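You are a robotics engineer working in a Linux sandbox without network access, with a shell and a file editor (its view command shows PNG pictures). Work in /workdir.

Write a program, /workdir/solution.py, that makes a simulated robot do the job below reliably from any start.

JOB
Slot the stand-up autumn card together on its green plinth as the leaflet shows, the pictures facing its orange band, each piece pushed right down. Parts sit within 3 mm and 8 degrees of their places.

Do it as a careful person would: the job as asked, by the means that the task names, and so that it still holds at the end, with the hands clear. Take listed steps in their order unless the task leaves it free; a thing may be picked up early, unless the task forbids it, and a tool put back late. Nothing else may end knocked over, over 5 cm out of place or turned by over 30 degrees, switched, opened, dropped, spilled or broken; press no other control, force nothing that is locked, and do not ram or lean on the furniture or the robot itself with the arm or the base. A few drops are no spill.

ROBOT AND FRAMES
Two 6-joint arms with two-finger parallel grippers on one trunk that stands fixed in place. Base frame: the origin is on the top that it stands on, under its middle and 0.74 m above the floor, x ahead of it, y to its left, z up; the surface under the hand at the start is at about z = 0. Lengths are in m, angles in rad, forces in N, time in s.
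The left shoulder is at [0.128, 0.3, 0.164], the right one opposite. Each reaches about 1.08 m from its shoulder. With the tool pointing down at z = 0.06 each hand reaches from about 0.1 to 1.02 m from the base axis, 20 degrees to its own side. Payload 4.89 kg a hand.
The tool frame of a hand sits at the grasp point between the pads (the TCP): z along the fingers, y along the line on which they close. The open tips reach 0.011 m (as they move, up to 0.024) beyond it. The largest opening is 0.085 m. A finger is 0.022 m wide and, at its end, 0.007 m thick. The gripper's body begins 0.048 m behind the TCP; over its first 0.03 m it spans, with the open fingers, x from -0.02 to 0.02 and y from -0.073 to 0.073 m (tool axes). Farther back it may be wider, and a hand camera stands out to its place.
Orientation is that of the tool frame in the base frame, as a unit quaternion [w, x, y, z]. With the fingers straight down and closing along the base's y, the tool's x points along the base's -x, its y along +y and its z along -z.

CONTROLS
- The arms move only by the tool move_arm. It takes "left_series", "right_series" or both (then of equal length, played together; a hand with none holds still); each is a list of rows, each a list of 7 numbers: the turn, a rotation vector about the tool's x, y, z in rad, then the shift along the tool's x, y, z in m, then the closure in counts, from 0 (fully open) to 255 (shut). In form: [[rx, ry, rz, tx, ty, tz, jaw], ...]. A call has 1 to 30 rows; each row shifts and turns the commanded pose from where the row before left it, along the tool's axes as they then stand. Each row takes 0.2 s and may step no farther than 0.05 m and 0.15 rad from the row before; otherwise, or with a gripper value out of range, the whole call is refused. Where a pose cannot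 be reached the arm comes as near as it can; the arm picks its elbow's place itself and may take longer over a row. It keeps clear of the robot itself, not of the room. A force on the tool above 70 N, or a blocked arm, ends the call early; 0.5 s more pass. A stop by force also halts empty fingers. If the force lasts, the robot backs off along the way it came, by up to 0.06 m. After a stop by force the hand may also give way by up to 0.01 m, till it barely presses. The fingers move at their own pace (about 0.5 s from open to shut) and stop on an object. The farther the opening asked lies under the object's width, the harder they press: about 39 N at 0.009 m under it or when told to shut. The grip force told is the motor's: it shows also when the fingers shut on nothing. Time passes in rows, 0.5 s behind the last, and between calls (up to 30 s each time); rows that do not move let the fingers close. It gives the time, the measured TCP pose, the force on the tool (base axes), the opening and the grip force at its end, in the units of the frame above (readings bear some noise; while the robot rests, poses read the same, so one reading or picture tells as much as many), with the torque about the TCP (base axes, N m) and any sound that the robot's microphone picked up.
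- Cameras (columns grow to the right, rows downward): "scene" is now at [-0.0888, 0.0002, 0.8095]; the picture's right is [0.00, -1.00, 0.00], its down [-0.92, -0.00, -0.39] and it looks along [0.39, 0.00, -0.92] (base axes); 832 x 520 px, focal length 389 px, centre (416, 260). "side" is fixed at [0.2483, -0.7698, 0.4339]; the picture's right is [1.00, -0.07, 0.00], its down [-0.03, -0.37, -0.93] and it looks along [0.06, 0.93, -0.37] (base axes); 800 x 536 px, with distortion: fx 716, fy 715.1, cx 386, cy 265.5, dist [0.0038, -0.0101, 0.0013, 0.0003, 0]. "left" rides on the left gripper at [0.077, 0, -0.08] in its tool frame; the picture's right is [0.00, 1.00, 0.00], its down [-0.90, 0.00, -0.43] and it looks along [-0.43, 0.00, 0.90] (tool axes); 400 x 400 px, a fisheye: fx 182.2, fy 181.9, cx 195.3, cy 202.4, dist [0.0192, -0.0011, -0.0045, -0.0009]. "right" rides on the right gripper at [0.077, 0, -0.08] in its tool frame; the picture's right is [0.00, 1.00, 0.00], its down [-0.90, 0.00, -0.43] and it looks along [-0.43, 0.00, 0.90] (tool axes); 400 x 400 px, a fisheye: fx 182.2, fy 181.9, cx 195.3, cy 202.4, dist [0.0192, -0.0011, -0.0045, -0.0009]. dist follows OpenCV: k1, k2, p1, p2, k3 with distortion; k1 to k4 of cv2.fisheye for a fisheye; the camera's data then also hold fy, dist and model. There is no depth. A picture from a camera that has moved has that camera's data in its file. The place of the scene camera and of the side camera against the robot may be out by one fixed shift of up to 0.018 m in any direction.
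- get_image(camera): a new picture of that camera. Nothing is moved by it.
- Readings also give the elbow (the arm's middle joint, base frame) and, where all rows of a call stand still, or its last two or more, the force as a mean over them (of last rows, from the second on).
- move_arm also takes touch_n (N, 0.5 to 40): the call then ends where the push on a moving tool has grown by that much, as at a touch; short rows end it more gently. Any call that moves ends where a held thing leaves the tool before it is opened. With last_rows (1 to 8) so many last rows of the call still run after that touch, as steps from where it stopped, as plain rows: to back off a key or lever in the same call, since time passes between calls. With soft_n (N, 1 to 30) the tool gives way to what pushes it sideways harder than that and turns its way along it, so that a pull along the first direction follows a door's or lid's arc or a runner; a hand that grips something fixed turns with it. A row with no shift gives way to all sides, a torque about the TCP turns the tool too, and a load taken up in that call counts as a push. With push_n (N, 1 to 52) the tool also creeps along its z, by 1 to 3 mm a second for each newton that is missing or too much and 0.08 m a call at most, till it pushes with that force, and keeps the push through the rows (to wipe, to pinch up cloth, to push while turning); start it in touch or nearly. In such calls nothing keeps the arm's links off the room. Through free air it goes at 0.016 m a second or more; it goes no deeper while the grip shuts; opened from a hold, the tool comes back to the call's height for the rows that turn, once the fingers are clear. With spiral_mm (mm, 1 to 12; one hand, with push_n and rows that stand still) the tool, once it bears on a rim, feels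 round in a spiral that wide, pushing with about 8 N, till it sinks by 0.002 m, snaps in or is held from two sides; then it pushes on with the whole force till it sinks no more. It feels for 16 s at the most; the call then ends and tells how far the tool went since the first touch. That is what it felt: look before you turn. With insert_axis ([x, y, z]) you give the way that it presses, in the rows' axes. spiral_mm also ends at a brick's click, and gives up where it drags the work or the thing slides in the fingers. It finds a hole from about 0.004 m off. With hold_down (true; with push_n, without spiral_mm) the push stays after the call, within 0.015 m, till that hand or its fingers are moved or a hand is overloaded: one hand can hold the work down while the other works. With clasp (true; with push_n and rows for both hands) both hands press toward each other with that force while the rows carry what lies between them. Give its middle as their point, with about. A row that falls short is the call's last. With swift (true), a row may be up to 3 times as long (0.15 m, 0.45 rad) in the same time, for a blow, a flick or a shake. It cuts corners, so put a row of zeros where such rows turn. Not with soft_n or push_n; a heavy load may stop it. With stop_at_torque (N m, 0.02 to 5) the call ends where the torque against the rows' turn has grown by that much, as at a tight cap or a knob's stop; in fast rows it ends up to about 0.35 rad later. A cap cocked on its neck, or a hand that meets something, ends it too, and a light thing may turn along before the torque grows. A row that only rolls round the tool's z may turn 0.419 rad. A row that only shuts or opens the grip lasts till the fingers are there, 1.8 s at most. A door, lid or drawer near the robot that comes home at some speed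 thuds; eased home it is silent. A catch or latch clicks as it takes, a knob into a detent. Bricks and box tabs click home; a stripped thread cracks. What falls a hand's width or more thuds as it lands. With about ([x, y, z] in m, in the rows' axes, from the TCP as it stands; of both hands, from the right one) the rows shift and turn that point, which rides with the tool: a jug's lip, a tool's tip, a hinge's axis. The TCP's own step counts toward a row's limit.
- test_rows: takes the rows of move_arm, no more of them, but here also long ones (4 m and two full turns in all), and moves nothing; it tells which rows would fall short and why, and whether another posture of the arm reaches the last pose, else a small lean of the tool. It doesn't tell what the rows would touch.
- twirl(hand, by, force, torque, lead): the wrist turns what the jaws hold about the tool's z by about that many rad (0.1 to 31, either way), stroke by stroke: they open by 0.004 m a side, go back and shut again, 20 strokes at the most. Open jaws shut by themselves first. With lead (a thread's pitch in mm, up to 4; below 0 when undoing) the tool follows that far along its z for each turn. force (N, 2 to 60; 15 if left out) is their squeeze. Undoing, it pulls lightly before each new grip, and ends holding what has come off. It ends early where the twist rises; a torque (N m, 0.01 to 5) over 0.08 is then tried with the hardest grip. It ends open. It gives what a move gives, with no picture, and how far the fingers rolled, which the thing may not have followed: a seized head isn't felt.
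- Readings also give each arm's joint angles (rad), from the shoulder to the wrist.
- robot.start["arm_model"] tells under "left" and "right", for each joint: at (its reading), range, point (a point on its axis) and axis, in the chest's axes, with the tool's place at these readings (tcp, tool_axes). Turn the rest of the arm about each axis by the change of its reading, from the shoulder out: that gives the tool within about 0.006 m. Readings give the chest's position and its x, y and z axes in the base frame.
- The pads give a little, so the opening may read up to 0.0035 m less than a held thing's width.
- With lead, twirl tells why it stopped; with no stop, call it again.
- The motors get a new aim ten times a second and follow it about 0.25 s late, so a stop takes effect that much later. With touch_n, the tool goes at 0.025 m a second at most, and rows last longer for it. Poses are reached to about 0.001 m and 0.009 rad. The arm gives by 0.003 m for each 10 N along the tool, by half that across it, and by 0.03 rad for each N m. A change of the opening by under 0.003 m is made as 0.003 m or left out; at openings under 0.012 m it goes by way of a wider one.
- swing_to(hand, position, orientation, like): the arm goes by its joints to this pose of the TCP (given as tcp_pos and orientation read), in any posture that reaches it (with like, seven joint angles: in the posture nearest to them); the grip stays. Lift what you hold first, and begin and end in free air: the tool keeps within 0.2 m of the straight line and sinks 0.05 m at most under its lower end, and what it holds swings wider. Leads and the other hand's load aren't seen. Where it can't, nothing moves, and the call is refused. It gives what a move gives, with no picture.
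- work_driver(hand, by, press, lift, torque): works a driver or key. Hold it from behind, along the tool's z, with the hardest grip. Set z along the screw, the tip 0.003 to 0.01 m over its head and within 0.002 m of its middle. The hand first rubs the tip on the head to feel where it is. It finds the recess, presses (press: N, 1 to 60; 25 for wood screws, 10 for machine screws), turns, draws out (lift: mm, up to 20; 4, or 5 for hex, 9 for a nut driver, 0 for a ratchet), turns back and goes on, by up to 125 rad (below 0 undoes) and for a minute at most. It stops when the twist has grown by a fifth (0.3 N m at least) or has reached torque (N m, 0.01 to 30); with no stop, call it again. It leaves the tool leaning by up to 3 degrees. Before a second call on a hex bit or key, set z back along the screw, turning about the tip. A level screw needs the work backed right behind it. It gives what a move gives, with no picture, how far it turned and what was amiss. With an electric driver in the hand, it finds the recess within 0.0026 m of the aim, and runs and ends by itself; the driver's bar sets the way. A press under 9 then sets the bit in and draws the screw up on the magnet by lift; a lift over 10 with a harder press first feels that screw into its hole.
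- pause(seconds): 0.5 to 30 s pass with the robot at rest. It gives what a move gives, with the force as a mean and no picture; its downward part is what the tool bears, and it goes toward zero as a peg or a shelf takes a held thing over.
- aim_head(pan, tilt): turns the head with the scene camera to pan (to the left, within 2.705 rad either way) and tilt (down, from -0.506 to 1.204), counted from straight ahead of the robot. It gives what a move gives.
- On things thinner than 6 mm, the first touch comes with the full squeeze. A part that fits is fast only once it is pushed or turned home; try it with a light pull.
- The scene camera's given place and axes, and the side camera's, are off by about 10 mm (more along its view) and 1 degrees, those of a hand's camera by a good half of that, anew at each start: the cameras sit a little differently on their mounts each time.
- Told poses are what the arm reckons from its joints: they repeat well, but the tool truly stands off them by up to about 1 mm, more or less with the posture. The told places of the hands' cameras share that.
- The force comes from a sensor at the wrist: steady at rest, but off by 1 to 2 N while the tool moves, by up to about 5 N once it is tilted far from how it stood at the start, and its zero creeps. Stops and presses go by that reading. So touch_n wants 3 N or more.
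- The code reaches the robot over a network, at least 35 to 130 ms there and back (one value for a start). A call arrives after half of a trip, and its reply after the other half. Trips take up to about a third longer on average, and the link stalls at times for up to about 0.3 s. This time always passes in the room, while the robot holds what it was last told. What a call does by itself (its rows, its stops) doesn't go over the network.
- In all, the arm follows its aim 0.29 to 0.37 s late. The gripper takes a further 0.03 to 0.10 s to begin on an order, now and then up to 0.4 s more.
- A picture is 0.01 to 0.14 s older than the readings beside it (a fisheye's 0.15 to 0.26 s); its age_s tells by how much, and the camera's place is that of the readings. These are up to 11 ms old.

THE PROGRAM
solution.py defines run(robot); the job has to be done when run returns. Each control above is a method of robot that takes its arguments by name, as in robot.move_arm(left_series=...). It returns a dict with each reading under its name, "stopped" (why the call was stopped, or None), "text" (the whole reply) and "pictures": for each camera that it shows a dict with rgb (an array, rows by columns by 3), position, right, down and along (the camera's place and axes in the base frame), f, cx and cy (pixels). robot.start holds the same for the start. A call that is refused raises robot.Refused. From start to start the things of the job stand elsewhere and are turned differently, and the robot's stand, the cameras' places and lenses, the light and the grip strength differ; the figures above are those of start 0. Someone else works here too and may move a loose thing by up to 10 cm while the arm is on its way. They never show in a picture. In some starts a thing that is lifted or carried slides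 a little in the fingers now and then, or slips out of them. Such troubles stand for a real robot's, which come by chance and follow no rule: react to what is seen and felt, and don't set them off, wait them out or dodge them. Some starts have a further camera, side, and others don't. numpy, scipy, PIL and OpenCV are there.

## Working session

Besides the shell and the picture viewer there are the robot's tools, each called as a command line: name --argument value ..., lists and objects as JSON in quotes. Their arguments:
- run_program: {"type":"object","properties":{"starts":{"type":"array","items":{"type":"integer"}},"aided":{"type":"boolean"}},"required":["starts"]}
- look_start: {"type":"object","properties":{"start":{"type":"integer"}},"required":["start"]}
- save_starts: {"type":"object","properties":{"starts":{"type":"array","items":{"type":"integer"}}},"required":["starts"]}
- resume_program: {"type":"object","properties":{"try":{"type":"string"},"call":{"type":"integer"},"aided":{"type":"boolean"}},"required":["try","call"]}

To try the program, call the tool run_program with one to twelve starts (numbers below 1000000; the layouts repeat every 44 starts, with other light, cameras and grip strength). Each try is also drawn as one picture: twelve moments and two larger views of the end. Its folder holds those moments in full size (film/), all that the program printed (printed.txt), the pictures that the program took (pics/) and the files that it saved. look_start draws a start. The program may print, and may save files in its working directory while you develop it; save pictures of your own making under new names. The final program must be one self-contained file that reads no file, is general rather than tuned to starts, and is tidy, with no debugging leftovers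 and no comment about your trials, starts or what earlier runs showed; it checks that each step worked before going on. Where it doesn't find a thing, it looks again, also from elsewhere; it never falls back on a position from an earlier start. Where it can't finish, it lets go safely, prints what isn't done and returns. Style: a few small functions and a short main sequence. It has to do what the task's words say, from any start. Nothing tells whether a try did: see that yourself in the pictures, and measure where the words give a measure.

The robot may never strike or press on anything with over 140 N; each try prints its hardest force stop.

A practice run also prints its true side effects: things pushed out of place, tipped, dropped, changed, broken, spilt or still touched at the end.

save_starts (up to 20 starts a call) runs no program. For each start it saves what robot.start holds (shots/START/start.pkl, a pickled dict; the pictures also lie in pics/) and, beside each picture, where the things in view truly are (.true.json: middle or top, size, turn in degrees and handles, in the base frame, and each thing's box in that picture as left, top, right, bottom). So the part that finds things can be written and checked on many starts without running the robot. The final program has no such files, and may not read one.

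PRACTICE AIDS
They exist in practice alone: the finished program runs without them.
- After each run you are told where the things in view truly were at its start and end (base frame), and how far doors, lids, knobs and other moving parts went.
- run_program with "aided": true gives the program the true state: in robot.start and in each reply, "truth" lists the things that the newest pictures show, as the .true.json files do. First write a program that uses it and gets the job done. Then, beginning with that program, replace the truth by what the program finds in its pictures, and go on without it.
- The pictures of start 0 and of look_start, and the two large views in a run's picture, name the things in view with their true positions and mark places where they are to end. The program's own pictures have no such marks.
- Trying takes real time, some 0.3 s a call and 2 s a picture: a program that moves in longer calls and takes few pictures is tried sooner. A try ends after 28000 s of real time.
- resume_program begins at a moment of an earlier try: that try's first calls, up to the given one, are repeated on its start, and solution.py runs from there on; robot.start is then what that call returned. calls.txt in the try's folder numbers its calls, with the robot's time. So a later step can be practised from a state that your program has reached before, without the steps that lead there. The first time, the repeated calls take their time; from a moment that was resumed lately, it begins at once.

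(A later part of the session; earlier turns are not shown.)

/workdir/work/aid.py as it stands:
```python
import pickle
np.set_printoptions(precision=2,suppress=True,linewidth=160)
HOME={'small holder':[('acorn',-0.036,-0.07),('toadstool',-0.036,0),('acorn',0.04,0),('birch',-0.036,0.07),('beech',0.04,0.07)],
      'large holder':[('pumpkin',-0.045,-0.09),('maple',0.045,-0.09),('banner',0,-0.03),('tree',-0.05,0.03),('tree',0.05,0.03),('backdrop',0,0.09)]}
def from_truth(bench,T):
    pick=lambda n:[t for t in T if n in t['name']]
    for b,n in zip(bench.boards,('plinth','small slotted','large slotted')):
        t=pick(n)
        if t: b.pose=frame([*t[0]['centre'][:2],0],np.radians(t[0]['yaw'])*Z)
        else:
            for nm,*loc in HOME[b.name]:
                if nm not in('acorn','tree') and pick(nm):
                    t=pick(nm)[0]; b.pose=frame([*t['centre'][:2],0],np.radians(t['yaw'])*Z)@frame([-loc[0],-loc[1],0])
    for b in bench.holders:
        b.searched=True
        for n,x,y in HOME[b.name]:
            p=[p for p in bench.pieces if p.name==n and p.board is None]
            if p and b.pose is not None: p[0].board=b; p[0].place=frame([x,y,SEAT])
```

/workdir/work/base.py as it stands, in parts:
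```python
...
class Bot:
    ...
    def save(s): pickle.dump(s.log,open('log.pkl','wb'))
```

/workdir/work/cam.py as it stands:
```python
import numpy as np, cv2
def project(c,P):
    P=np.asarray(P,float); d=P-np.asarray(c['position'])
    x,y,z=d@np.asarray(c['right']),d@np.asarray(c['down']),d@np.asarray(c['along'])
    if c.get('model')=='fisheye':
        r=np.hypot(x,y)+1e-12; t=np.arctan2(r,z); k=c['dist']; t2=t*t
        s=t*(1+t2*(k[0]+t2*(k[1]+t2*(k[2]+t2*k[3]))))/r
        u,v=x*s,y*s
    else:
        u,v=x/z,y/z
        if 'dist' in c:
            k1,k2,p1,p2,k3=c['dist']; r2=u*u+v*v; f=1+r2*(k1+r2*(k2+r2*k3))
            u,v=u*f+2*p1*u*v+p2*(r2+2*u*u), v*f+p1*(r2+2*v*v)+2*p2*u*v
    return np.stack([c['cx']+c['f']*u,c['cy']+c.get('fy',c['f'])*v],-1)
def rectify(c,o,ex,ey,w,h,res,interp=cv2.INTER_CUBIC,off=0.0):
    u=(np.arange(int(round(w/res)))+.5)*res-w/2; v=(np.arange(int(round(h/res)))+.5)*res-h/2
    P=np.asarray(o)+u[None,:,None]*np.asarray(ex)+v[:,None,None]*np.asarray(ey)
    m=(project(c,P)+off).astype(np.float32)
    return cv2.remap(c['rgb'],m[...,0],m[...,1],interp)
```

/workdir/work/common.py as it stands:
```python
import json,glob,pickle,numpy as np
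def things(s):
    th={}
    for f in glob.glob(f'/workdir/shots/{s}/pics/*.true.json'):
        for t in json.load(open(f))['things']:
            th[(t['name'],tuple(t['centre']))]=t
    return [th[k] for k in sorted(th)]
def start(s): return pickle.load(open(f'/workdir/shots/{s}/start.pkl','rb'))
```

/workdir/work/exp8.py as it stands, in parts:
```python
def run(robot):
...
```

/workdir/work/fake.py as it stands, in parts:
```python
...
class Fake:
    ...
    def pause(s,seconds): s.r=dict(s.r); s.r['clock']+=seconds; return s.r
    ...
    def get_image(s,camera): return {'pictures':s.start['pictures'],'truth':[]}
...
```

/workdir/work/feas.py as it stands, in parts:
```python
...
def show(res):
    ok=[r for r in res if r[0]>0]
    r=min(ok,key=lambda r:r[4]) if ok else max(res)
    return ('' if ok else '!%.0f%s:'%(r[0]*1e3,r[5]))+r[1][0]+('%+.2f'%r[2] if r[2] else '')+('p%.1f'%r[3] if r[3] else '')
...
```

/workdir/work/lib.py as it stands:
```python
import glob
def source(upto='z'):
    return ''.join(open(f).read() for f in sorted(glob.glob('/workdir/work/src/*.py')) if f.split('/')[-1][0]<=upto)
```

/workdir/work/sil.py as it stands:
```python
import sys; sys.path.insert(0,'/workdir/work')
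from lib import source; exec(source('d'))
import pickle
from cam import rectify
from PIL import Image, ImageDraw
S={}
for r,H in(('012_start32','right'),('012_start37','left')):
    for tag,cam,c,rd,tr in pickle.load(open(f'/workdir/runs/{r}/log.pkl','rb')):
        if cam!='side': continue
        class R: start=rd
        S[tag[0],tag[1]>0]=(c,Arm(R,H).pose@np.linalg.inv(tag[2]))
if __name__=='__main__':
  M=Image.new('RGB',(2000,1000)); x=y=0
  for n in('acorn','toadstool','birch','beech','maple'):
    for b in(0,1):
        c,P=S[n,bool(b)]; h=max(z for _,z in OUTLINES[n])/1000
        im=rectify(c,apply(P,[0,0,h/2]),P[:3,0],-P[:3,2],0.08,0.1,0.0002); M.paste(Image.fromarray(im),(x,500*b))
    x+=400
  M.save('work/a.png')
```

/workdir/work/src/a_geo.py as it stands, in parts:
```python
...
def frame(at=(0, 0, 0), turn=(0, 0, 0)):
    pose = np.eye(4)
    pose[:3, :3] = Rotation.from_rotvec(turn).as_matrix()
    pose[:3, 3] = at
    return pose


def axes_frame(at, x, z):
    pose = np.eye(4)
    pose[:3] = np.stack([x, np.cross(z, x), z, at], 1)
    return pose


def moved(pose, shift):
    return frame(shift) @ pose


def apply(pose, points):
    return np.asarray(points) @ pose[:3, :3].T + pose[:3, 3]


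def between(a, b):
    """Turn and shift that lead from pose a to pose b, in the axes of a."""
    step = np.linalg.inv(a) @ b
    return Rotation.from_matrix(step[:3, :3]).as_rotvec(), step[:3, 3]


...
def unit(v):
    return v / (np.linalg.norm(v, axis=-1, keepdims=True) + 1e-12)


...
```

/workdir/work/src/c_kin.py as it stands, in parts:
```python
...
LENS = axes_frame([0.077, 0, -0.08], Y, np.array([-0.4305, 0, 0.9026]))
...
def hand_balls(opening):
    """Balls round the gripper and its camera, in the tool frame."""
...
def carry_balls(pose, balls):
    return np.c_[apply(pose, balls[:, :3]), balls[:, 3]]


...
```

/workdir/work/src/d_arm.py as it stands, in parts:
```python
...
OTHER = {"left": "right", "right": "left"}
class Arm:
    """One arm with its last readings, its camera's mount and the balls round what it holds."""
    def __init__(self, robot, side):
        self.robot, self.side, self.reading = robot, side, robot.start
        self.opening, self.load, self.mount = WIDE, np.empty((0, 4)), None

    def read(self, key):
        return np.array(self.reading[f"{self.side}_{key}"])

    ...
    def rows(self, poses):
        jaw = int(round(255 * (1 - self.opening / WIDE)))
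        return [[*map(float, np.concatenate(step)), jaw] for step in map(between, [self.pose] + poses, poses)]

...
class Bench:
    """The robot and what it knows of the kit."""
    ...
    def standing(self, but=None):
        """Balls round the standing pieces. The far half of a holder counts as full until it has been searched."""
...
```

View /workdir/work/a.png

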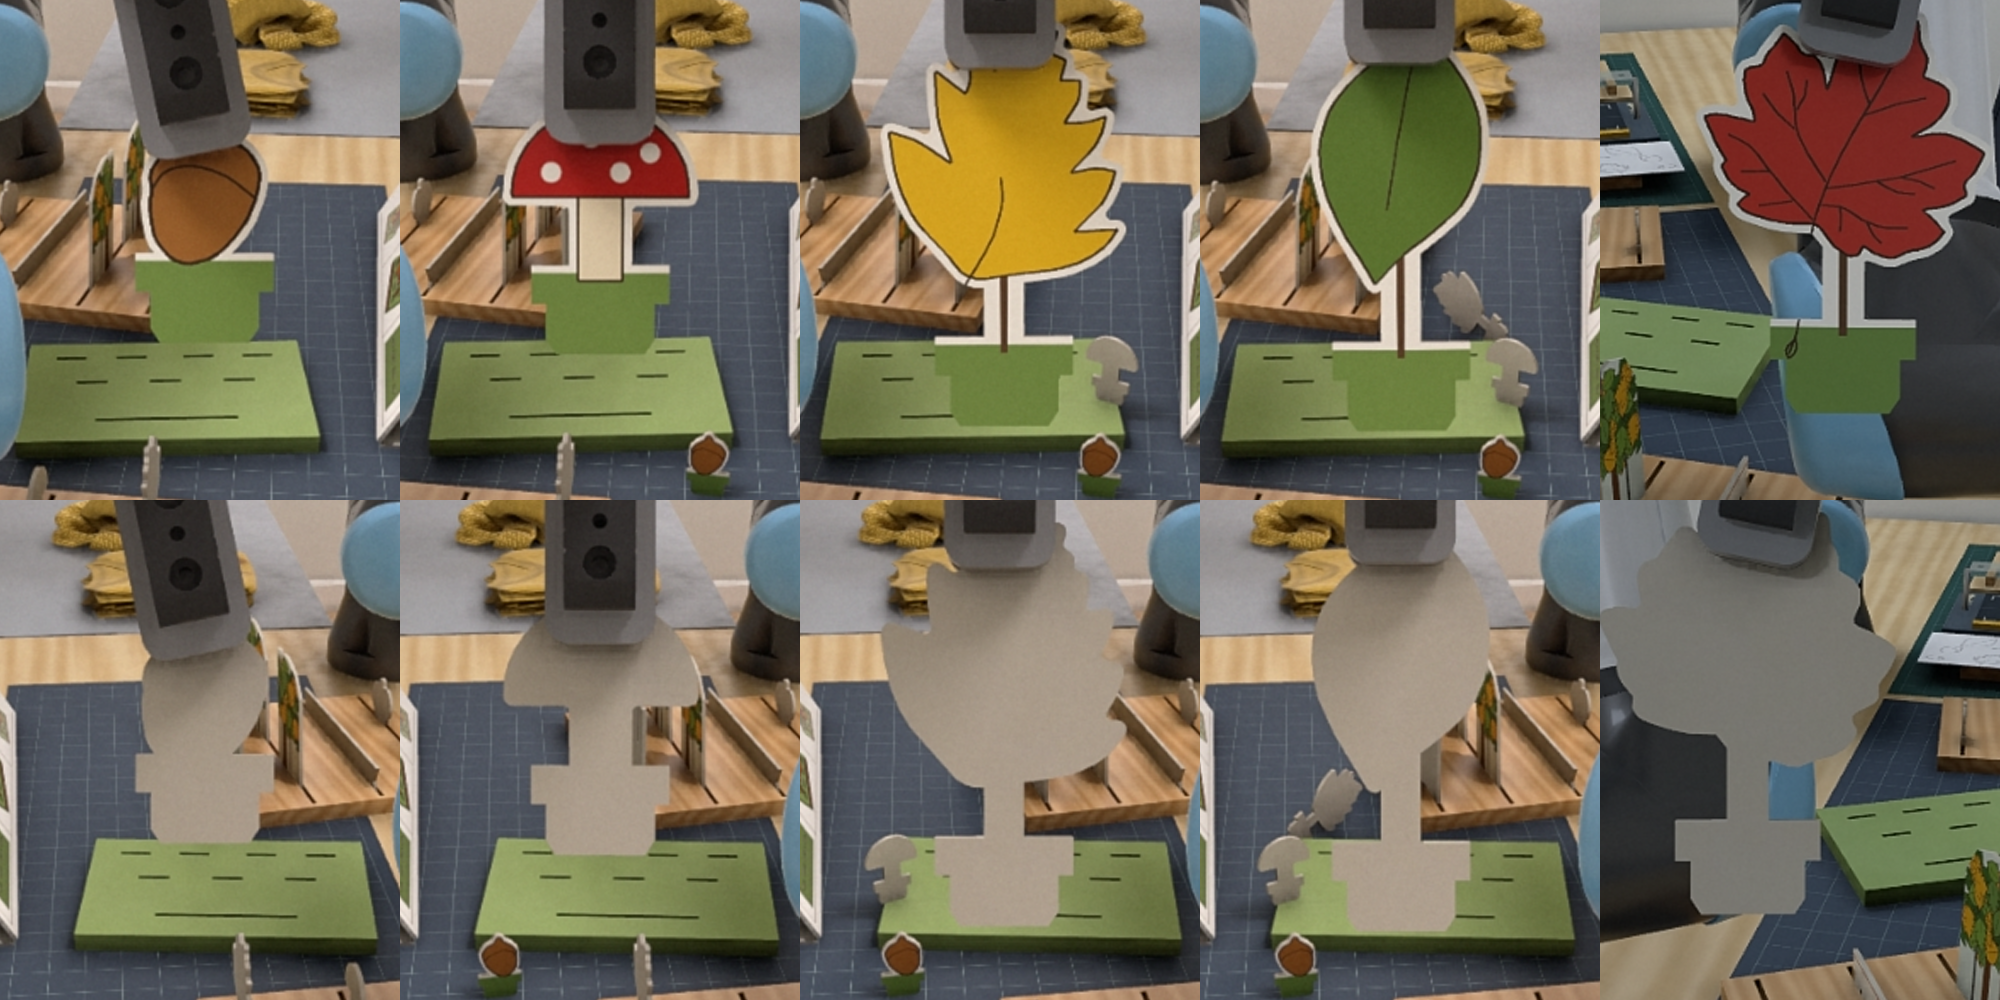

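```bash
cd /workdir/work; cat > src/e_see.py <<'E'


# ---------------------------------------------------------------- seeing

class View:
    """A picture from a hand's camera, with the pose that the tool had."""

    def __init__(self, arm, picture):
        self.arm, self.lens, self.tool = arm, picture, frame(arm.read("tcp_pos"))
        self.tool[:3, :3] = np.stack([picture[key] for key in ("right", "down", "along")], 1) @ LENS[:3, :3].T
        self.hand = carry_balls(self.tool, np.vstack([hand_balls(arm.opening), arm.load]))
        self.hand = self.hand[np.linalg.norm(self.hand[:, :3] - self.pose[:3, 3], axis=1) > 0.05]
        self.shade = np.log(picture["rgb"].astype(np.float32) + 25)

    @property
    def pose(self):
        return self.tool @ LENS @ self.arm.mount

    def pixels(self, points):
        pose, lens = self.pose, self.lens
        local = (points - pose[:3, 3]) @ pose[:3, :3]
        angle = np.arctan2(np.linalg.norm(local[..., :2], axis=-1, keepdims=True), local[..., 2:])
        radius = angle * np.polyval([*lens["dist"][::-1], 1], angle ** 2)
        return unit(local[..., :2]) * radius * [lens["f"], lens["fy"]] + [lens["cx"], lens["cy"]]

    def sample(self, pixels, image=None):
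        pixels = pixels.astype(np.float32)
        return cv2.remap(self.shade if image is None else image, pixels, None, cv2.INTER_CUBIC,
                         borderMode=cv2.BORDER_REPLICATE)

    def in_frame(self, pixels):
        return np.linalg.norm(pixels - np.array(self.shade.shape[1::-1]) / 2, axis=-1) < 0.47 * len(self.shade)

    def sees(self, points, things=()):
        """Which points are in the picture, with neither the hand nor one of the things before them."""
        eye, balls = self.pose[:3, 3], np.vstack([self.hand, *things])
        rays, centres = points - eye, balls[:, :3] - eye
        along = unit(rays) @ centres.T
        hit = (centres ** 2).sum(1) - along ** 2 < (balls[:, 3] + 0.002) ** 2
        before = (along > 0) & (along < np.linalg.norm(rays, axis=1, keepdims=True) + 0.004)
        return self.in_frame(self.pixels(points)) & ~(hit & before).any(1)


def look(arm):
    arm.reading = arm.robot.pause(seconds=0.5)
    return View(arm, arm.robot.get_image(camera=arm.side)["pictures"][arm.side])


EDGE, FALL, DARK, LIGHT = range(4)


def board_marks(board, eye):
    """Rows of point, direction and kind along a board's slots and rims, for a camera at eye in its frame."""
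    marks = []
    for x, y, length in board.slots:
        marks += [(x + t, y, board.top, *X, DARK) for t in np.linspace(-1, 1, int(length / 0.006) + 1) * (length / 2 - 0.004)]
        marks += [(x + end * length / 2, y, board.top, *-end * Y, FALL) for end in (-1, 1)] * 2
    for out, along in ((X, Y), (Y, -X), (-X, -Y), (-Y, X)):
        reach, half = np.abs([out[:2], along[:2]]) @ board.size / 2
        marks += [(*(out * reach + along * t + board.top * Z), *along, FALL if eye @ out > reach + 0.03 else EDGE)
                  for t in np.arange(0.005 - half, half, 0.007)]
    return np.array(marks)


def mark_pixels(view, pose, marks):
    """Where the marks fall in the picture, and the direction across each."""
    pixels = view.pixels(apply(pose, marks[:, :3]))
    along = unit(view.pixels(apply(pose, marks[:, :3] + 0.001 * marks[:, 3:6])) - pixels)
    return pixels, np.stack([-along[:, 1], along[:, 0]], 1)


def trace(view, pose, marks, reach):
    """Searches across each mark, reach pixels far. Returns the pixels found, the directions and their contrast."""
    pixels, across = mark_pixels(view, pose, marks)
    steps = np.arange(-reach - 5, reach + 5.1, 0.25)
    slope = gaussian_filter1d(view.sample(pixels[:, None] + steps[:, None] * across[:, None]), 2, axis=1, order=1) * 4
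    rise, index = slope.mean(2), np.arange(len(steps))
    half = 0.0017 * view.lens["f"] / np.linalg.norm(apply(pose, marks[:, :3]) - view.pose[:3, 3], axis=1)
    half = np.round(4 * np.clip(half, 1, 4)).astype(int)[:, None]
    before, after = (np.take_along_axis(rise, np.clip(index + side * half, 0, len(steps) - 1), 1) for side in (-1, 1))
    band = (after - before) / 2 - 0.2 * np.abs(after + before)
    scores = np.choose(marks[:, 6:].astype(int), [np.linalg.norm(slope, axis=2) / np.sqrt(3), -rise, band, -band])
    best = np.where(np.abs(steps) <= reach, scores, -1).argmax(1)
    low, top, high = (scores[np.arange(len(marks)), best + k] for k in (-1, 0, 1))
    offset = steps[best] + 0.25 * np.clip((high - low) / np.maximum(2 * (2 * top - low - high), 1e-6), -0.5, 0.5)
    return pixels + offset[:, None] * across, across, np.where(top >= np.maximum(low, high), top, 0)


def fit(sights, pose_of, start, reaches):
    """Adjusts parameters till the marks of each (view, marks) lie on what the pictures show.

    Returns them with the share of marks that were met in each view."""
    values = np.array(start, float)
    for reach in reaches:
        found = [trace(view, pose_of(values), marks, reach) for view, marks in sights]

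        def misses(values):
            pose = pose_of(values)
            return [np.where(contrast > 0.025, ((view.pixels(apply(pose, marks[:, :3])) - pixels) * across).sum(1), 9)
                    for (view, marks), (pixels, across, contrast) in zip(sights, found)]

        values = least_squares(lambda v: np.concatenate(misses(v)), values, loss="cauchy", f_scale=reach / 5,
                               x_scale=0.001, max_nfev=12).x
    return values, [np.mean(np.abs(miss) < 0.6) for miss in misses(values)]


def on_table(values):
    return frame((values[0], values[1], 0), values[2] * Z)


def table_values(pose):
    return pose[0, 3], pose[1, 3], np.arctan2(pose[1, 0], pose[0, 0])


def board_sight(view, board, pose, things):
    marks = board_marks(board, apply(np.linalg.inv(pose), view.pose[:3, 3]))
    return view, marks[view.sees(apply(pose, marks[:, :3]), [things])]


def fit_board(view, board, pose, things, reaches=(4, 2, 1.5)):
    """The board's pose near a guess, and the share of its marks that the picture bears out."""
    sight = board_sight(view, board, pose, things)
    if len(sight[1]) < 30:
        return pose, 0.0
    values, (share,) = fit([sight], on_table, table_values(pose), reaches)
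    return on_table(values), share


CELL, CELLS = 0.002, 340


def from_above(view, height, cell=CELL):
    """The picture laid out on a level plane under the camera, and which of its cells are in view."""
    side = (np.arange(CELLS) - CELLS // 2) * cell
    points = np.dstack([*np.meshgrid(side + view.pose[0, 3], side + view.pose[1, 3]), np.full((CELLS, CELLS), height)])
    pixels = view.pixels(points)
    return view.sample(pixels), view.in_frame(pixels)


def likeness(board, maps, flip):
    """For each cell, how well the board matches if it lies there along the rows."""
    def part(name, x, y, width, height):
        mean = cv2.blur(maps[name], (max(1, round(width / CELL)), max(1, round(height / CELL))))
        return np.roll(mean, (-round(flip * y / CELL), -round(flip * x / CELL)), (0, 1))

    width, depth = board.size
    slots = [part("line", x, y, length, 0) for x, y, length in board.slots]
    rims = [part("row", 0, side * depth / 2, width, 0) + part("column", side * width / 2, 0, 0, depth) for side in (-1, 1)]
    colour = part("green" if board.name == "plinth" else "wood", 0, 0, width, depth)
    return (np.mean(slots, 0) + np.sum(rims, 0) / 4 + colour) / 3


def spot_boards(view, boards):
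    """Where in the picture each board matches best: a list of (likeness, pose)."""
    flat, valid = from_above(view, 0.015)
    red, green, blue = cv2.split(flat)
    layers = np.dstack([flat, valid * ((green > red) & (green > blue + 0.12)),
                        valid * ((red > green + 0.12) & (green > blue + 0.05)), valid]).astype(np.float32)
    best = [(0.0, None)] * len(boards)
    for yaw in np.radians(np.arange(0, 180, 2)):
        turn = cv2.getRotationMatrix2D((CELLS // 2, CELLS // 2), np.degrees(yaw), 1)
        shade, (green, wood, valid) = cv2.warpAffine(flat, turn, (CELLS, CELLS), borderMode=cv2.BORDER_REPLICATE), \
            cv2.split(cv2.warpAffine(layers[..., 3:], turn, (CELLS, CELLS)))
        maps = {"green": green, "wood": wood}
        for name, axis, along in (("row", 0, (7, 1)), ("column", 1, (1, 7))):
            smooth = cv2.blur(shade, along)
            step = functools.reduce(np.maximum, cv2.split(np.abs(np.roll(smooth, 1, axis) - np.roll(smooth, -1, axis))))
            maps[name] = cv2.dilate(np.minimum(step / 0.3, 1) * valid, np.ones(along) [:3, :3])
        grey = cv2.blur(shade[..., 1], (5, 1))
        dip = np.minimum(np.roll(grey, 2, 0), np.roll(grey, -2, 0)) - grey
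        maps["line"] = cv2.dilate(np.clip(dip / 0.25, 0, 1) * valid, np.ones((3, 1)))
        for k, board in enumerate(boards):
            for flip in (1, -1) if board.name == "plinth" else (1,):
                _, score, _, cell = cv2.minMaxLoc(likeness(board, maps, flip))
                if score > best[k][0]:
                    pose = on_table((*view.pose[:2, 3], yaw)) @ frame((*(np.array(cell) - CELLS // 2) * CELL, 0))
                    best[k] = (score, pose @ frame(turn=(flip < 0) * np.pi * Z))
    return best
E
sed -i 's/self.opening, self.load, self.mount = WIDE, np.empty((0, 4)), None/self.opening, self.load = WIDE, np.empty((0, 4))\n        self.mount, self.calibrated = np.eye(4), False/' src/d_arm.py
cat > off.py <<'E'
# offline access to logged pictures
import sys; sys.path.insert(0,'/workdir/work')
from lib import source; exec(source()); exec(open('/workdir/work/aid.py').read())
from common import things,start
import time
def load(run):
    L=pickle.load(open(f'/workdir/runs/{run}/log.pkl','rb')); s=int(run.split('start')[1])
    class R: start=L[0][3]
    bench=Bench(R); from_truth(bench,[t for l in L[::-1] for t in (l[4] or [])]+things(s%44))
    V=[]
    for tag,side,c,rd,tr in L:
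        a=bench.arms[side]; a.reading=rd; a.opening=round(float(a.read('grip_width')),3); v=View(a,c); v.tag=tag; V.append(v)
    return bench,V
def diff(a,b,sym=False):
    d=np.array(table_values(np.linalg.inv(b)@a)); m=np.pi if sym else 2*np.pi
    d[2]=(d[2]+m/2)%m-m/2
    return d*[1e3,1e3,180/np.pi]
RUNS=['011_start%d'%s for s in(0,1,2,4,8,10,26,27)]
E
cat > t3.py <<'E'
from off import *
M=[]
for s in range(48):
    st=start(s)
    class R: start=st
    for h in OTHER:
        c=st['pictures'][h]; P=axes_frame(c['position'],c['right'],c['along']); M.append(np.concatenate(between(Arm(R,h).pose@LENS,P)).tolist()+[c['f']/1e3,c['rgb'].shape[0]/1e3])
print(np.min(M,0)*1e3,np.max(M,0)*1e3)
for r in RUNS:
    bench,V=load(r)
    for v in V[:4]:
        t=time.time(); res=spot_boards(v,bench.boards); t=time.time()-t
        out=[]
        for b,(sc,p) in zip(bench.boards,res):
            e=diff(p,b.pose,b.name!='plinth'); p2,sh=fit_board(v,b,p,np.empty((0,4)))
            out.append('%s %.2f/%.2f d=%3.0f'%('ok ' if np.abs(e).max()<16 else 'BAD',sc,sh,1e3*np.linalg.norm(b.pose[:2,3]-v.pose[:2,3])))
        print(r[4:],' | '.join(out),'%.1fs'%t)
E
python t3.py
```

```text
[ -1.79  -2.19  -1.67  -1.15  -1.33  -0.54 182.2  400.  ] [  3.     2.59   3.16   1.06   0.74   4.49 182.2  400.  ]
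start0 ok  0.96/0.85 d=213 | ok  0.84/0.42 d= 78 | BAD 0.45/0.32 d=485 4.1s
start0 ok  0.97/0.64 d= 43 | ok  0.71/0.72 d=247 | ok  0.61/0.67 d=286 3.8s
start0 ok  0.90/0.99 d=245 | BAD 0.68/0.48 d=491 | ok  0.70/0.64 d= 55 3.7s
start0 BAD 0.35/0.40 d=545 | BAD 0.59/0.37 d=791 | ok  0.66/0.60 d=272 3.5s
start1 BAD 0.39/0.42 d=552 | ok  0.91/0.56 d=323 | BAD 0.59/0.26 d=835 3.6s
start1 ok  0.69/0.72 d=352 | ok  0.88/0.38 d=129 | BAD 0.47/0.27 d=635 3.7s
start1 ok  0.96/0.55 d=103 | ok  0.91/0.51 d=140 | ok  0.50/0.67 d=386 3.0s
start1 ok  0.92/0.59 d=198 | BAD 0.61/0.34 d=434 | ok  0.77/0.35 d= 86 2.9s
start2 ok  0.98/0.64 d=168 | ok  0.90/0.63 d= 91 | BAD 0.49/0.26 d=411 2.6s
start2 ok  0.99/0.63 d= 98 | ok  0.83/0.64 d=283 | ok  0.71/0.49 d=216 2.8s
start2 ok  0.81/0.94 d=312 | BAD 0.59/0.42 d=530 | ok  0.78/0.69 d= 80 3.5s
start2 BAD 0.28/0.21 d=607 | BAD 0.54/0.22 d=830 | BAD 0.45/0.20 d=350 2.8s
start4 ok  0.89/0.98 d=245 | ok  0.72/0.78 d= 39 | BAD 0.34/0.27 d=542 2.5s
start4 ok  0.92/0.95 d= 77 | ok  0.83/0.58 d=185 | BAD 0.52/0.26 d=344 3.2s
start4 ok  0.84/0.98 d=225 | BAD 0.64/0.54 d=434 | ok  0.68/0.52 d=110 2.3s
start4 BAD 0.38/0.40 d=518 | BAD 0.63/0.42 d=733 | ok  0.82/0.74 d=222 2.7s
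start8 BAD 0.34/0.46 d=689 | BAD 0.34/0.36 d=451 | BAD 0.33/0.33 d=930 3.0s
start8 BAD 0.47/0.19 d=492 | ok  0.77/0.31 d=252 | BAD 0.46/0.30 d=731 3.6s
start8 ok  0.95/0.35 d=251 | ok  0.95/0.32 d= 34 | BAD 0.47/0.24 d=482 3.6s
start8 ok  0.94/0.33 d=112 | ok  0.66/0.34 d=302 | ok  0.64/0.46 d=187 3.9s
start10 ok  0.94/0.98 d=216 | ok  0.87/0.81 d= 64 | BAD 0.48/0.30 d=459 3.5s
start10 ok  0.93/0.95 d= 27 | ok  0.87/0.97 d=232 | ok  0.64/0.73 d=259 3.5s
start10 ok  0.94/0.97 d=236 | BAD 0.59/0.48 d=478 | ok  0.71/0.62 d= 10 3.7s
start10 BAD 0.35/0.23 d=535 | BAD 0.56/0.18 d=776 | BAD 0.50/0.21 d=291 3.6s
start26 ok  0.93/0.34 d=162 | ok  0.79/0.44 d= 83 | BAD 0.48/0.28 d=416 3.5s
start26 ok  0.94/0.45 d= 81 | ok  0.78/0.57 d=282 | ok  0.74/0.46 d=217 4.0s
start26 BAD 0.47/0.11 d=308 | BAD 0.62/0.39 d=532 | ok  0.78/0.43 d= 38 4.1s
start26 BAD 0.28/0.42 d=605 | BAD 0.54/0.27 d=833 | ok  0.57/0.33 d=335 3.6s
start27 ok  0.86/0.36 d=150 | ok  0.83/0.28 d=111 | BAD 0.49/0.27 d=405 3.7s
start27 ok  0.87/0.34 d=132 | ok  0.70/0.39 d=311 | ok  0.66/0.40 d=205 4.0s
start27 ok  0.54/1.00 d=351 | BAD 0.66/0.43 d=561 | ok  0.66/0.62 d= 55 3.8s
start27 BAD 0.27/0.18 d=644 | BAD 0.54/0.19 d=861 | BAD 0.47/0.16 d=348 3.6s
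```

```bash
cd /workdir/work; python - <<'E'
s=open('src/e_see.py').read()
a=s.index('def fit(sights'); b=s.index('def on_table')
s=s[:a]+'''def fit(sights, pose_of, start, spread, reaches):
    """Adjusts values, expected within a spread, till the marks of each (view, marks) lie on what the view shows.

    pose_of(values, view) places the marks. Returns the values and the share of marks that were met in each view."""
    values, spread = np.array(start, float), np.array(spread)
    for reach in reaches:
        found = [trace(view, pose_of(values, view), marks, reach) for view, marks in sights]

        def misses(values):
            return [np.where(contrast > 0.025, np.sum(
                (view.pixels(apply(pose_of(values, view), marks[:, :3])) - pixels) * across, 1), 9)
                for (view, marks), (pixels, across, contrast) in zip(sights, found)]

        values = least_squares(lambda v: np.concatenate([*misses(v), 0.3 * (v - start) / spread]), values,
                               loss="cauchy", f_scale=reach / 5, x_scale=spread, max_nfev=12).x
    return values, [np.mean(np.abs(miss) < 0.6) for miss in misses(values)]


'''+s[b:]
s=s.replace("def on_table(values):","def on_table(values, view=None):")
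a=s.index('def fit_board('); b=s.index('CELL, CELLS')
s=s[:a]+'''def fit_board(view, board, pose, things, reaches=(4, 2, 1.5)):
    """The board's pose near a guess, and the share of its marks that the picture bears out."""
    sight = board_sight(view, board, pose, things)
    if len(sight[1]) < 30:
        return pose, 0.0
    values, (share,) = fit([sight], on_table, table_values(pose), (0.02, 0.02, 0.2), reaches)
    return on_table(values), share


def fit_mount(views, board, pose, things, reaches):
    """Like fit_board, with the camera's error on its mount unknown too. Returns pose, error and shares."""
    def seeming(values, view):
        return view.pose @ np.linalg.inv(view.pose @ frame(values[3:6], values[6:])) @ on_table(values)

    sights = [board_sight(view, board, pose, things) for view in views]
    if min(len(marks) for _, marks in sights) < 30:
        return pose, np.eye(4), [0.0]
    values, shares = fit(sights, seeming, [*table_values(pose), *np.zeros(6)], [0.03, 0.03, 0.3] + [0.006] * 3 + [0.012] * 3,
                         reaches)
    return on_table(values), frame(values[3:6], values[6:]), shares


'''+s[b:]
open('src/e_see.py','w').write(s)
E
cat > t3.py <<'E'
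from off import *
for r in RUNS:
    bench,V=load(r); line=[]
    for v in V[:4]:
        res=spot_boards(v,bench.boards)
        for b,(sc,p) in zip(bench.boards,res):
            if sc<0.5: continue
            e=diff(p,b.pose,b.name!='plinth'); p2,m,sh=fit_mount([v],b,p,np.empty((0,4)),(4,2,1.5))
            line.append('%s%s %.2f/%.2f'%(b.name[0],'' if np.abs(e).max()<16 else '-BAD',sc,sh[0]))
    print(r[4:],' | '.join(line))
    for a in bench.arms.values():
        vs=[v for v in V if v.tag=='calib' and v.arm is a]
        if not vs: continue
        t=time.time()
        p,m,sh=fit_mount(vs,bench.plinth,moved(bench.plinth.pose,[0.004,-0.005,0]),np.empty((0,4)),(16,10,6,3,1.5,1.5)); a.mount=m
        per=np.array([diff(fit_board(v,bench.plinth,p,np.empty((0,4)))[0],p) for v in vs])
        print('   ',a.side,diff(p,bench.plinth.pose),m[:3,3]*1e3,np.degrees(between(np.eye(4),m)[0]),np.array(sh),per.std(0),'%.1fs'%(time.time()-t))
E
python t3.py
```

```text
start0 p 0.96/0.95 | s 0.84/0.80 | p 0.97/0.97 | s 0.71/0.94 | l 0.61/0.75 | p 0.90/0.99 | s-BAD 0.68/0.48 | l 0.70/0.65 | s-BAD 0.59/0.44 | l 0.66/0.58
    left [ 1.71 -0.01 -0.44] [-2.37  2.63  0.44] [-0.14  0.09 -0.68] [0.95 0.98 0.93 0.95 0.93] [0.11 0.05 0.03] 0.5s
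    right [-0.19  0.31 -0.4 ] [-1.14  1.34  4.23] [-0.63  0.07  0.08] [0.98 0.98 0.99 0.96 0.99] [0.04 0.06 0.04] 0.5s
start1 s 0.91/0.85 | l-BAD 0.59/0.34 | p 0.69/0.98 | s 0.88/0.80 | p 0.96/0.98 | s 0.91/0.74 | l 0.50/0.68 | p 0.92/0.88 | s-BAD 0.61/0.45 | l 0.77/0.69
    left [-0.88 -0.    0.  ] [ 4.34 -0.84 -7.57] [ 0.69 -0.31 -0.11] [0.96 0.99 0.97 0.97 0.97] [0.09 0.11 0.03] 0.4s
start2 p 0.98/0.99 | s 0.90/0.78 | p 0.99/0.98 | s 0.83/0.76 | l 0.71/0.71 | p 0.81/0.99 | s-BAD 0.59/0.60 | l 0.78/0.72 | s-BAD 0.54/0.25
    left [-0.2  -0.24 -0.02] [-0.36 -0.02  0.35] [-0.75 -0.44 -0.08] [0.98 0.99 0.99 0.98 0.98] [0.19 0.06 0.05] 0.6s
    right [ 0.13  0.22 -0.02] [-1.65 -1.43  3.83] [-0.01  0.03 -0.21] [0.98 0.99 0.98 0.98 1.  ] [0.05 0.06 0.02] 0.5s
start4 p 0.89/0.97 | s 0.72/0.81 | p 0.92/0.92 | s 0.83/0.77 | l-BAD 0.52/0.29 | p 0.84/0.98 | s-BAD 0.64/0.59 | l 0.68/0.64 | s-BAD 0.63/0.50 | l 0.82/0.62
    left [-0.24 -0.2  -0.33] [ 0.71 -0.05  2.42] [-0.43 -0.19 -0.8 ] [0.93 0.93 0.94 0.93 0.93] [0.16 0.04 0.03] 0.5s
    right [-0.12 -0.16 -0.39] [-3.69 -3.04  0.66] [-0.18  0.25  0.33] [0.97 0.9  0.98 0.97 0.93] [0.11 0.07 0.03] 0.5s
start8 s 0.77/0.86 | p 0.95/0.99 | s 0.95/0.86 | p 0.94/1.00 | s 0.66/0.69 | l 0.64/0.64
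    left [-0.02  0.29  0.29] [ 2.91 -2.06 13.  ] [ 0.2  -0.14  0.44] [0.95 0.98 0.98 0.97 0.99] [0.11 0.04 0.04] 0.5s
start10 p 0.94/0.99 | s 0.87/0.84 | p 0.93/0.99 | s 0.87/0.97 | l 0.64/0.74 | p 0.94/0.96 | s-BAD 0.59/0.50 | l 0.71/0.64 | s-BAD 0.56/0.26 | l-BAD 0.50/0.23
    left [ 0.11 -0.58 -0.31] [-1.75 -6.36 -3.74] [-0.06  0.44 -0.39] [0.98 0.99 0.98 0.99 0.98] [0.11 0.11 0.03] 0.5s
    right [-0.02  0.16 -0.32] [ 1.83 -5.2  -3.67] [ 0.    0.04 -0.31] [0.99 0.97 0.98 0.98 0.98] [0.07 0.09 0.03] 0.4s
start26 p 0.93/0.93 | s 0.79/0.79 | p 0.94/0.98 | s 0.78/0.75 | l 0.74/0.63 | s-BAD 0.62/0.49 | l 0.78/0.57 | s-BAD 0.54/0.26 | l 0.57/0.41
    left [-0.03  0.04  0.07] [-1.74 -1.75  2.95] [-0.07  0.26  0.1 ] [0.9  0.93 0.89 0.94 0.91] [0.22 0.07 0.04] 0.3s
    right [ 0.06 -0.16 -0.07] [ -6.25   1.07 -11.61] [-0.75  0.14  0.06] [0.91 0.91 0.94 0.94 0.93] [0.18 0.08 0.05] 0.4s
start27 p 0.86/0.86 | s 0.83/0.78 | p 0.87/0.82 | s 0.70/0.69 | l 0.66/0.66 | p 0.54/1.00 | s-BAD 0.66/0.55 | l 0.66/0.65 | s-BAD 0.54/0.26
    left [-0.53  0.2   0.17] [ 2.03 -0.4  -2.14] [-0.6   0.28 -0.46] [0.97 0.92 0.94 0.97 0.96] [0.18 0.03 0.02] 0.3s
    right [-1.21 -0.09 -0.13] [-2.02  1.81 11.63] [ 0.22 -0.33  0.49] [0.88 0.93 0.9  0.93 0.85] [0.14 0.02 0.04] 0.3s
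```

```bash
cd /workdir/work; cat >> off.py <<'E'
def prepared(r):
    bench,V=load(r)
    for a in bench.arms.values():
        vs=[v for v in V if v.tag=='calib' and v.arm is a]
        if vs: p,a.mount,sh=fit_mount(vs,bench.plinth,bench.plinth.pose,np.empty((0,4)),(16,10,6,3,1.5,1.5)); a.calibrated=True
    return bench,V
E
cat > t4.py <<'E'
from off import *
from PIL import Image
acc={}
for r in RUNS:
    bench,V=prepared(r)
    for h in bench.holders:
        p0=h.pose; ps=[]
        for v in V[4:]:
            if v.tag=='calib' or not v.arm.calibrated or np.linalg.norm(v.pose[:2,3]-p0[:2,3])>0.2: continue
            h.pose,sh=fit_board(v,h,p0,bench.standing()); ps.append([*diff(h.pose,p0),sh])
            for pc in bench.pieces:
                if pc.board is not h or pc.name in('backdrop','banner','tree'): continue
                eye=apply(np.linalg.inv(pc.pose),v.pose[:3,3])-[0,0,pc.height*0.7]; s=eye[1]/np.linalg.norm(eye)
                if abs(s)<0.4 or v.sees(apply(pc.pose,pc.balls[:,:3]),[bench.standing(pc)]).mean()<0.9: continue
                xs,zs=np.meshgrid(np.arange(-200,200)*0.0002,np.arange(500)[::-1]*0.0002)
                im=v.sample(v.pixels(apply(pc.pose,np.dstack([xs,xs*0+np.sign(s)*0.0015,zs]))))
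                acc.setdefault((pc.name,s>0),[]).append((im,s*s/np.linalg.norm(eye)**2))
        ps=np.array(ps); print(r,h.name,ps.mean(0),ps.std(0),ps[:,3].min())
        h.pose=p0
M=Image.new('RGB',(2400,1000))
for i,n in enumerate(('acorn','pumpkin','toadstool','birch','maple','beech')):
    for b in(0,1):
        l=acc.get((n,bool(b)),[]); print(n,b,len(l))
        if l: M.paste(Image.fromarray(np.clip(np.exp(sum(a*w for a,w in l)/sum(w for a,w in l))-25,0,255).astype(np.uint8)),(400*i,500*b))
M.resize((1920,800)).save('a.png'); M.save('avg.png')
E
python t4.py
```

```text
011_start0 small holder [0.08 0.3  0.19 0.91] [0.25 0.16 0.06 0.03] 0.8592592592592593
011_start0 large holder [0.18 1.43 0.06 0.91] [0.65 0.55 0.03 0.03] 0.8461538461538461
011_start1 small holder [-0.07 -0.22  0.15  0.87] [0.16 0.16 0.06 0.04] 0.8307692307692308
011_start1 large holder [-0.2   0.43 -0.19  0.84] [0.35 0.32 0.14 0.06] 0.7094017094017094
011_start2 small holder [-1.13 -0.64 -0.07  0.84] [0.68 0.26 0.1  0.07] 0.7232142857142857
011_start2 large holder [-1.06  0.25  0.34  0.78] [0.36 0.47 0.12 0.06] 0.672566371681416
011_start4 small holder [0.5  0.36 0.3  0.9 ] [0.22 0.12 0.04 0.05] 0.8188976377952756
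011_start4 large holder [ 0.28 -0.52 -0.27  0.9 ] [0.41 0.2  0.03 0.06] 0.7757009345794392
011_start8 small holder [ 0.26 -0.33  0.32  0.93] [0.41 0.38 0.03 0.04] 0.8782608695652174
011_start8 large holder [-0.27  0.6  -0.25  0.74] [0.44 0.36 0.1  0.07] 0.6693548387096774
011_start10 small holder [0.71 0.09 0.12 0.94] [0.12 0.19 0.06 0.04] 0.8656716417910447
011_start10 large holder [-0.38 -0.67 -0.08  0.88] [0.27 0.39 0.05 0.1 ] 0.6428571428571429
011_start26 small holder [-0.42 -0.18  0.03  0.87] [0.21 0.35 0.04 0.05] 0.8108108108108109
011_start26 large holder [-0.48  0.42  0.51  0.8 ] [0.61 0.69 0.05 0.08] 0.6864406779661016
011_start27 small holder [ 0.26 -0.48 -0.66  0.76] [0.79 0.28 0.09 0.06] 0.6567164179104478
011_start27 large holder [ 0.26  0.47 -0.2   0.8 ] [0.42 0.21 0.13 0.07] 0.6551724137931034
acorn 0 8
acorn 1 30
pumpkin 0 0
pumpkin 1 22
toadstool 0 8
toadstool 1 10
birch 0 19
birch 1 0
maple 0 0
maple 1 28
beech 0 14
beech 1 0
```

View /workdir/work/a.png

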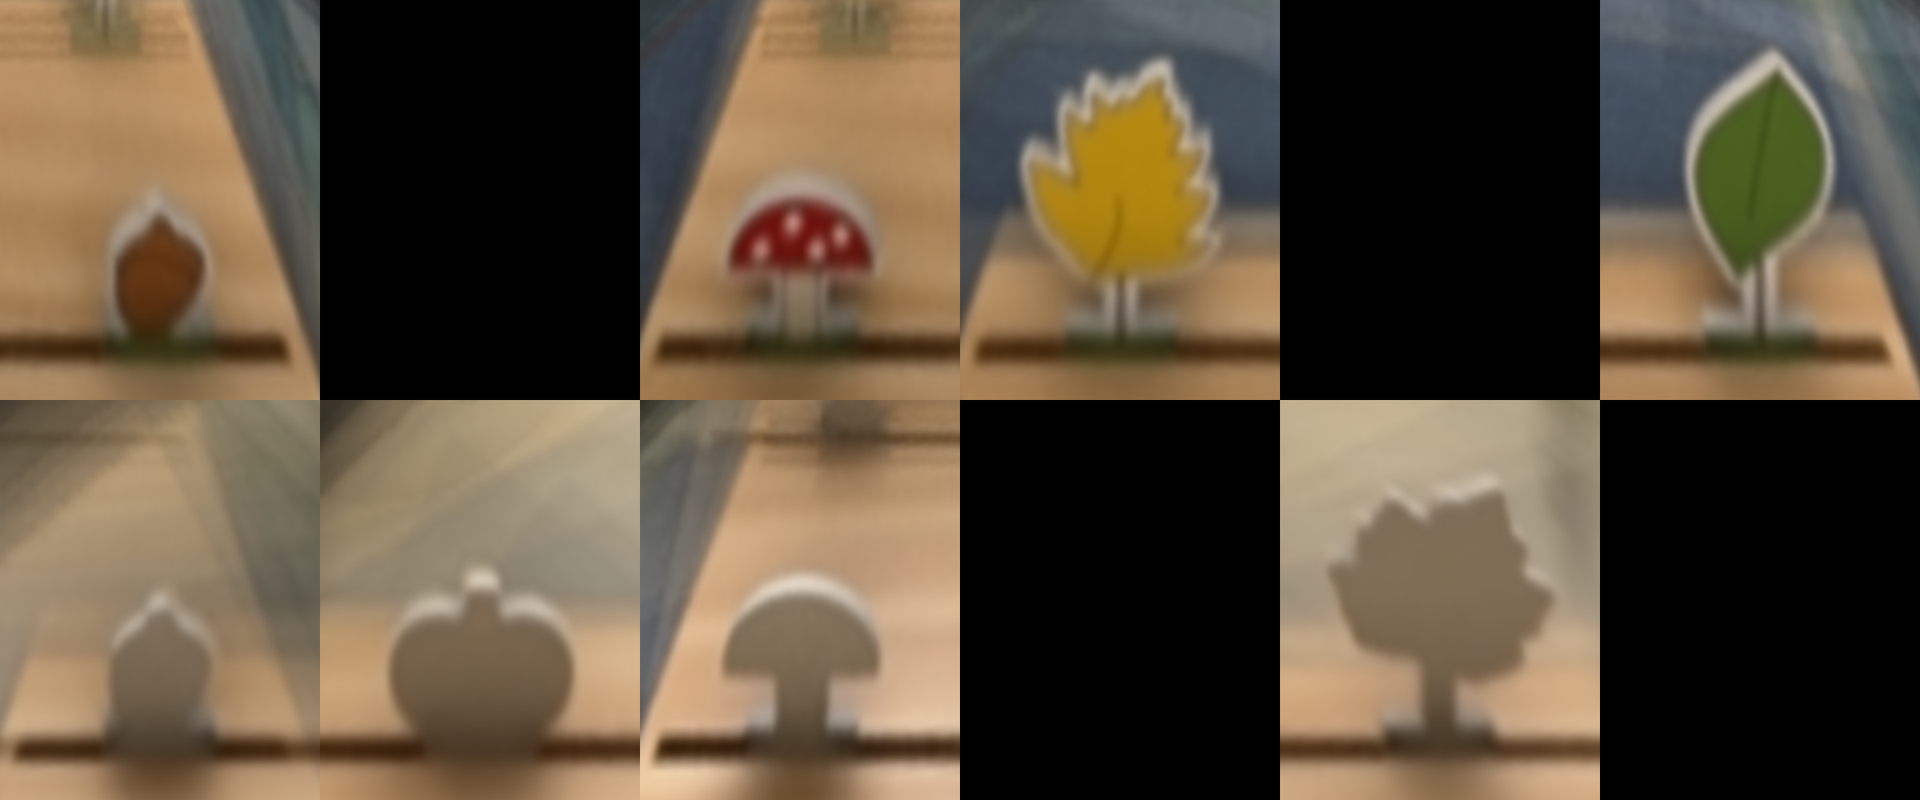

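```bash
cd /workdir/work; python - <<'E'
exec(open('sil.py').read().split("if __name__")[0])
print(S.keys())
M=Image.new('RGB',(2000,800))
for i,b in enumerate((0,1)):
    c,P=S['tree',bool(b)]
    M.paste(Image.fromarray(rectify(c,apply(P,[-0.005,0,0.063]),P[:3,0],-P[:3,2],0.09,0.16,0.0002)),(450*i,0))
c,P=S['banner',False]
M.paste(Image.fromarray(rectify(c,apply(P,[0,0,0.02]),P[:3,0],-P[:3,2],0.22,0.06,0.0002)),(900,0))
c,P=S['banner',True]
M.paste(Image.fromarray(rectify(c,apply(P,[0,0,0.02]),P[:3,0],-P[:3,2],0.22,0.06,0.0002)),(900,300))
M.save('a.png')
E
```

```text
dict_keys([('acorn', False), ('acorn', True), ('toadstool', False), ('toadstool', True), ('birch', False), ('birch', True), ('beech', False), ('beech', True), ('maple', False), ('maple', True), ('tree', False), ('tree', True), ('banner', False), ('banner', True)])
```

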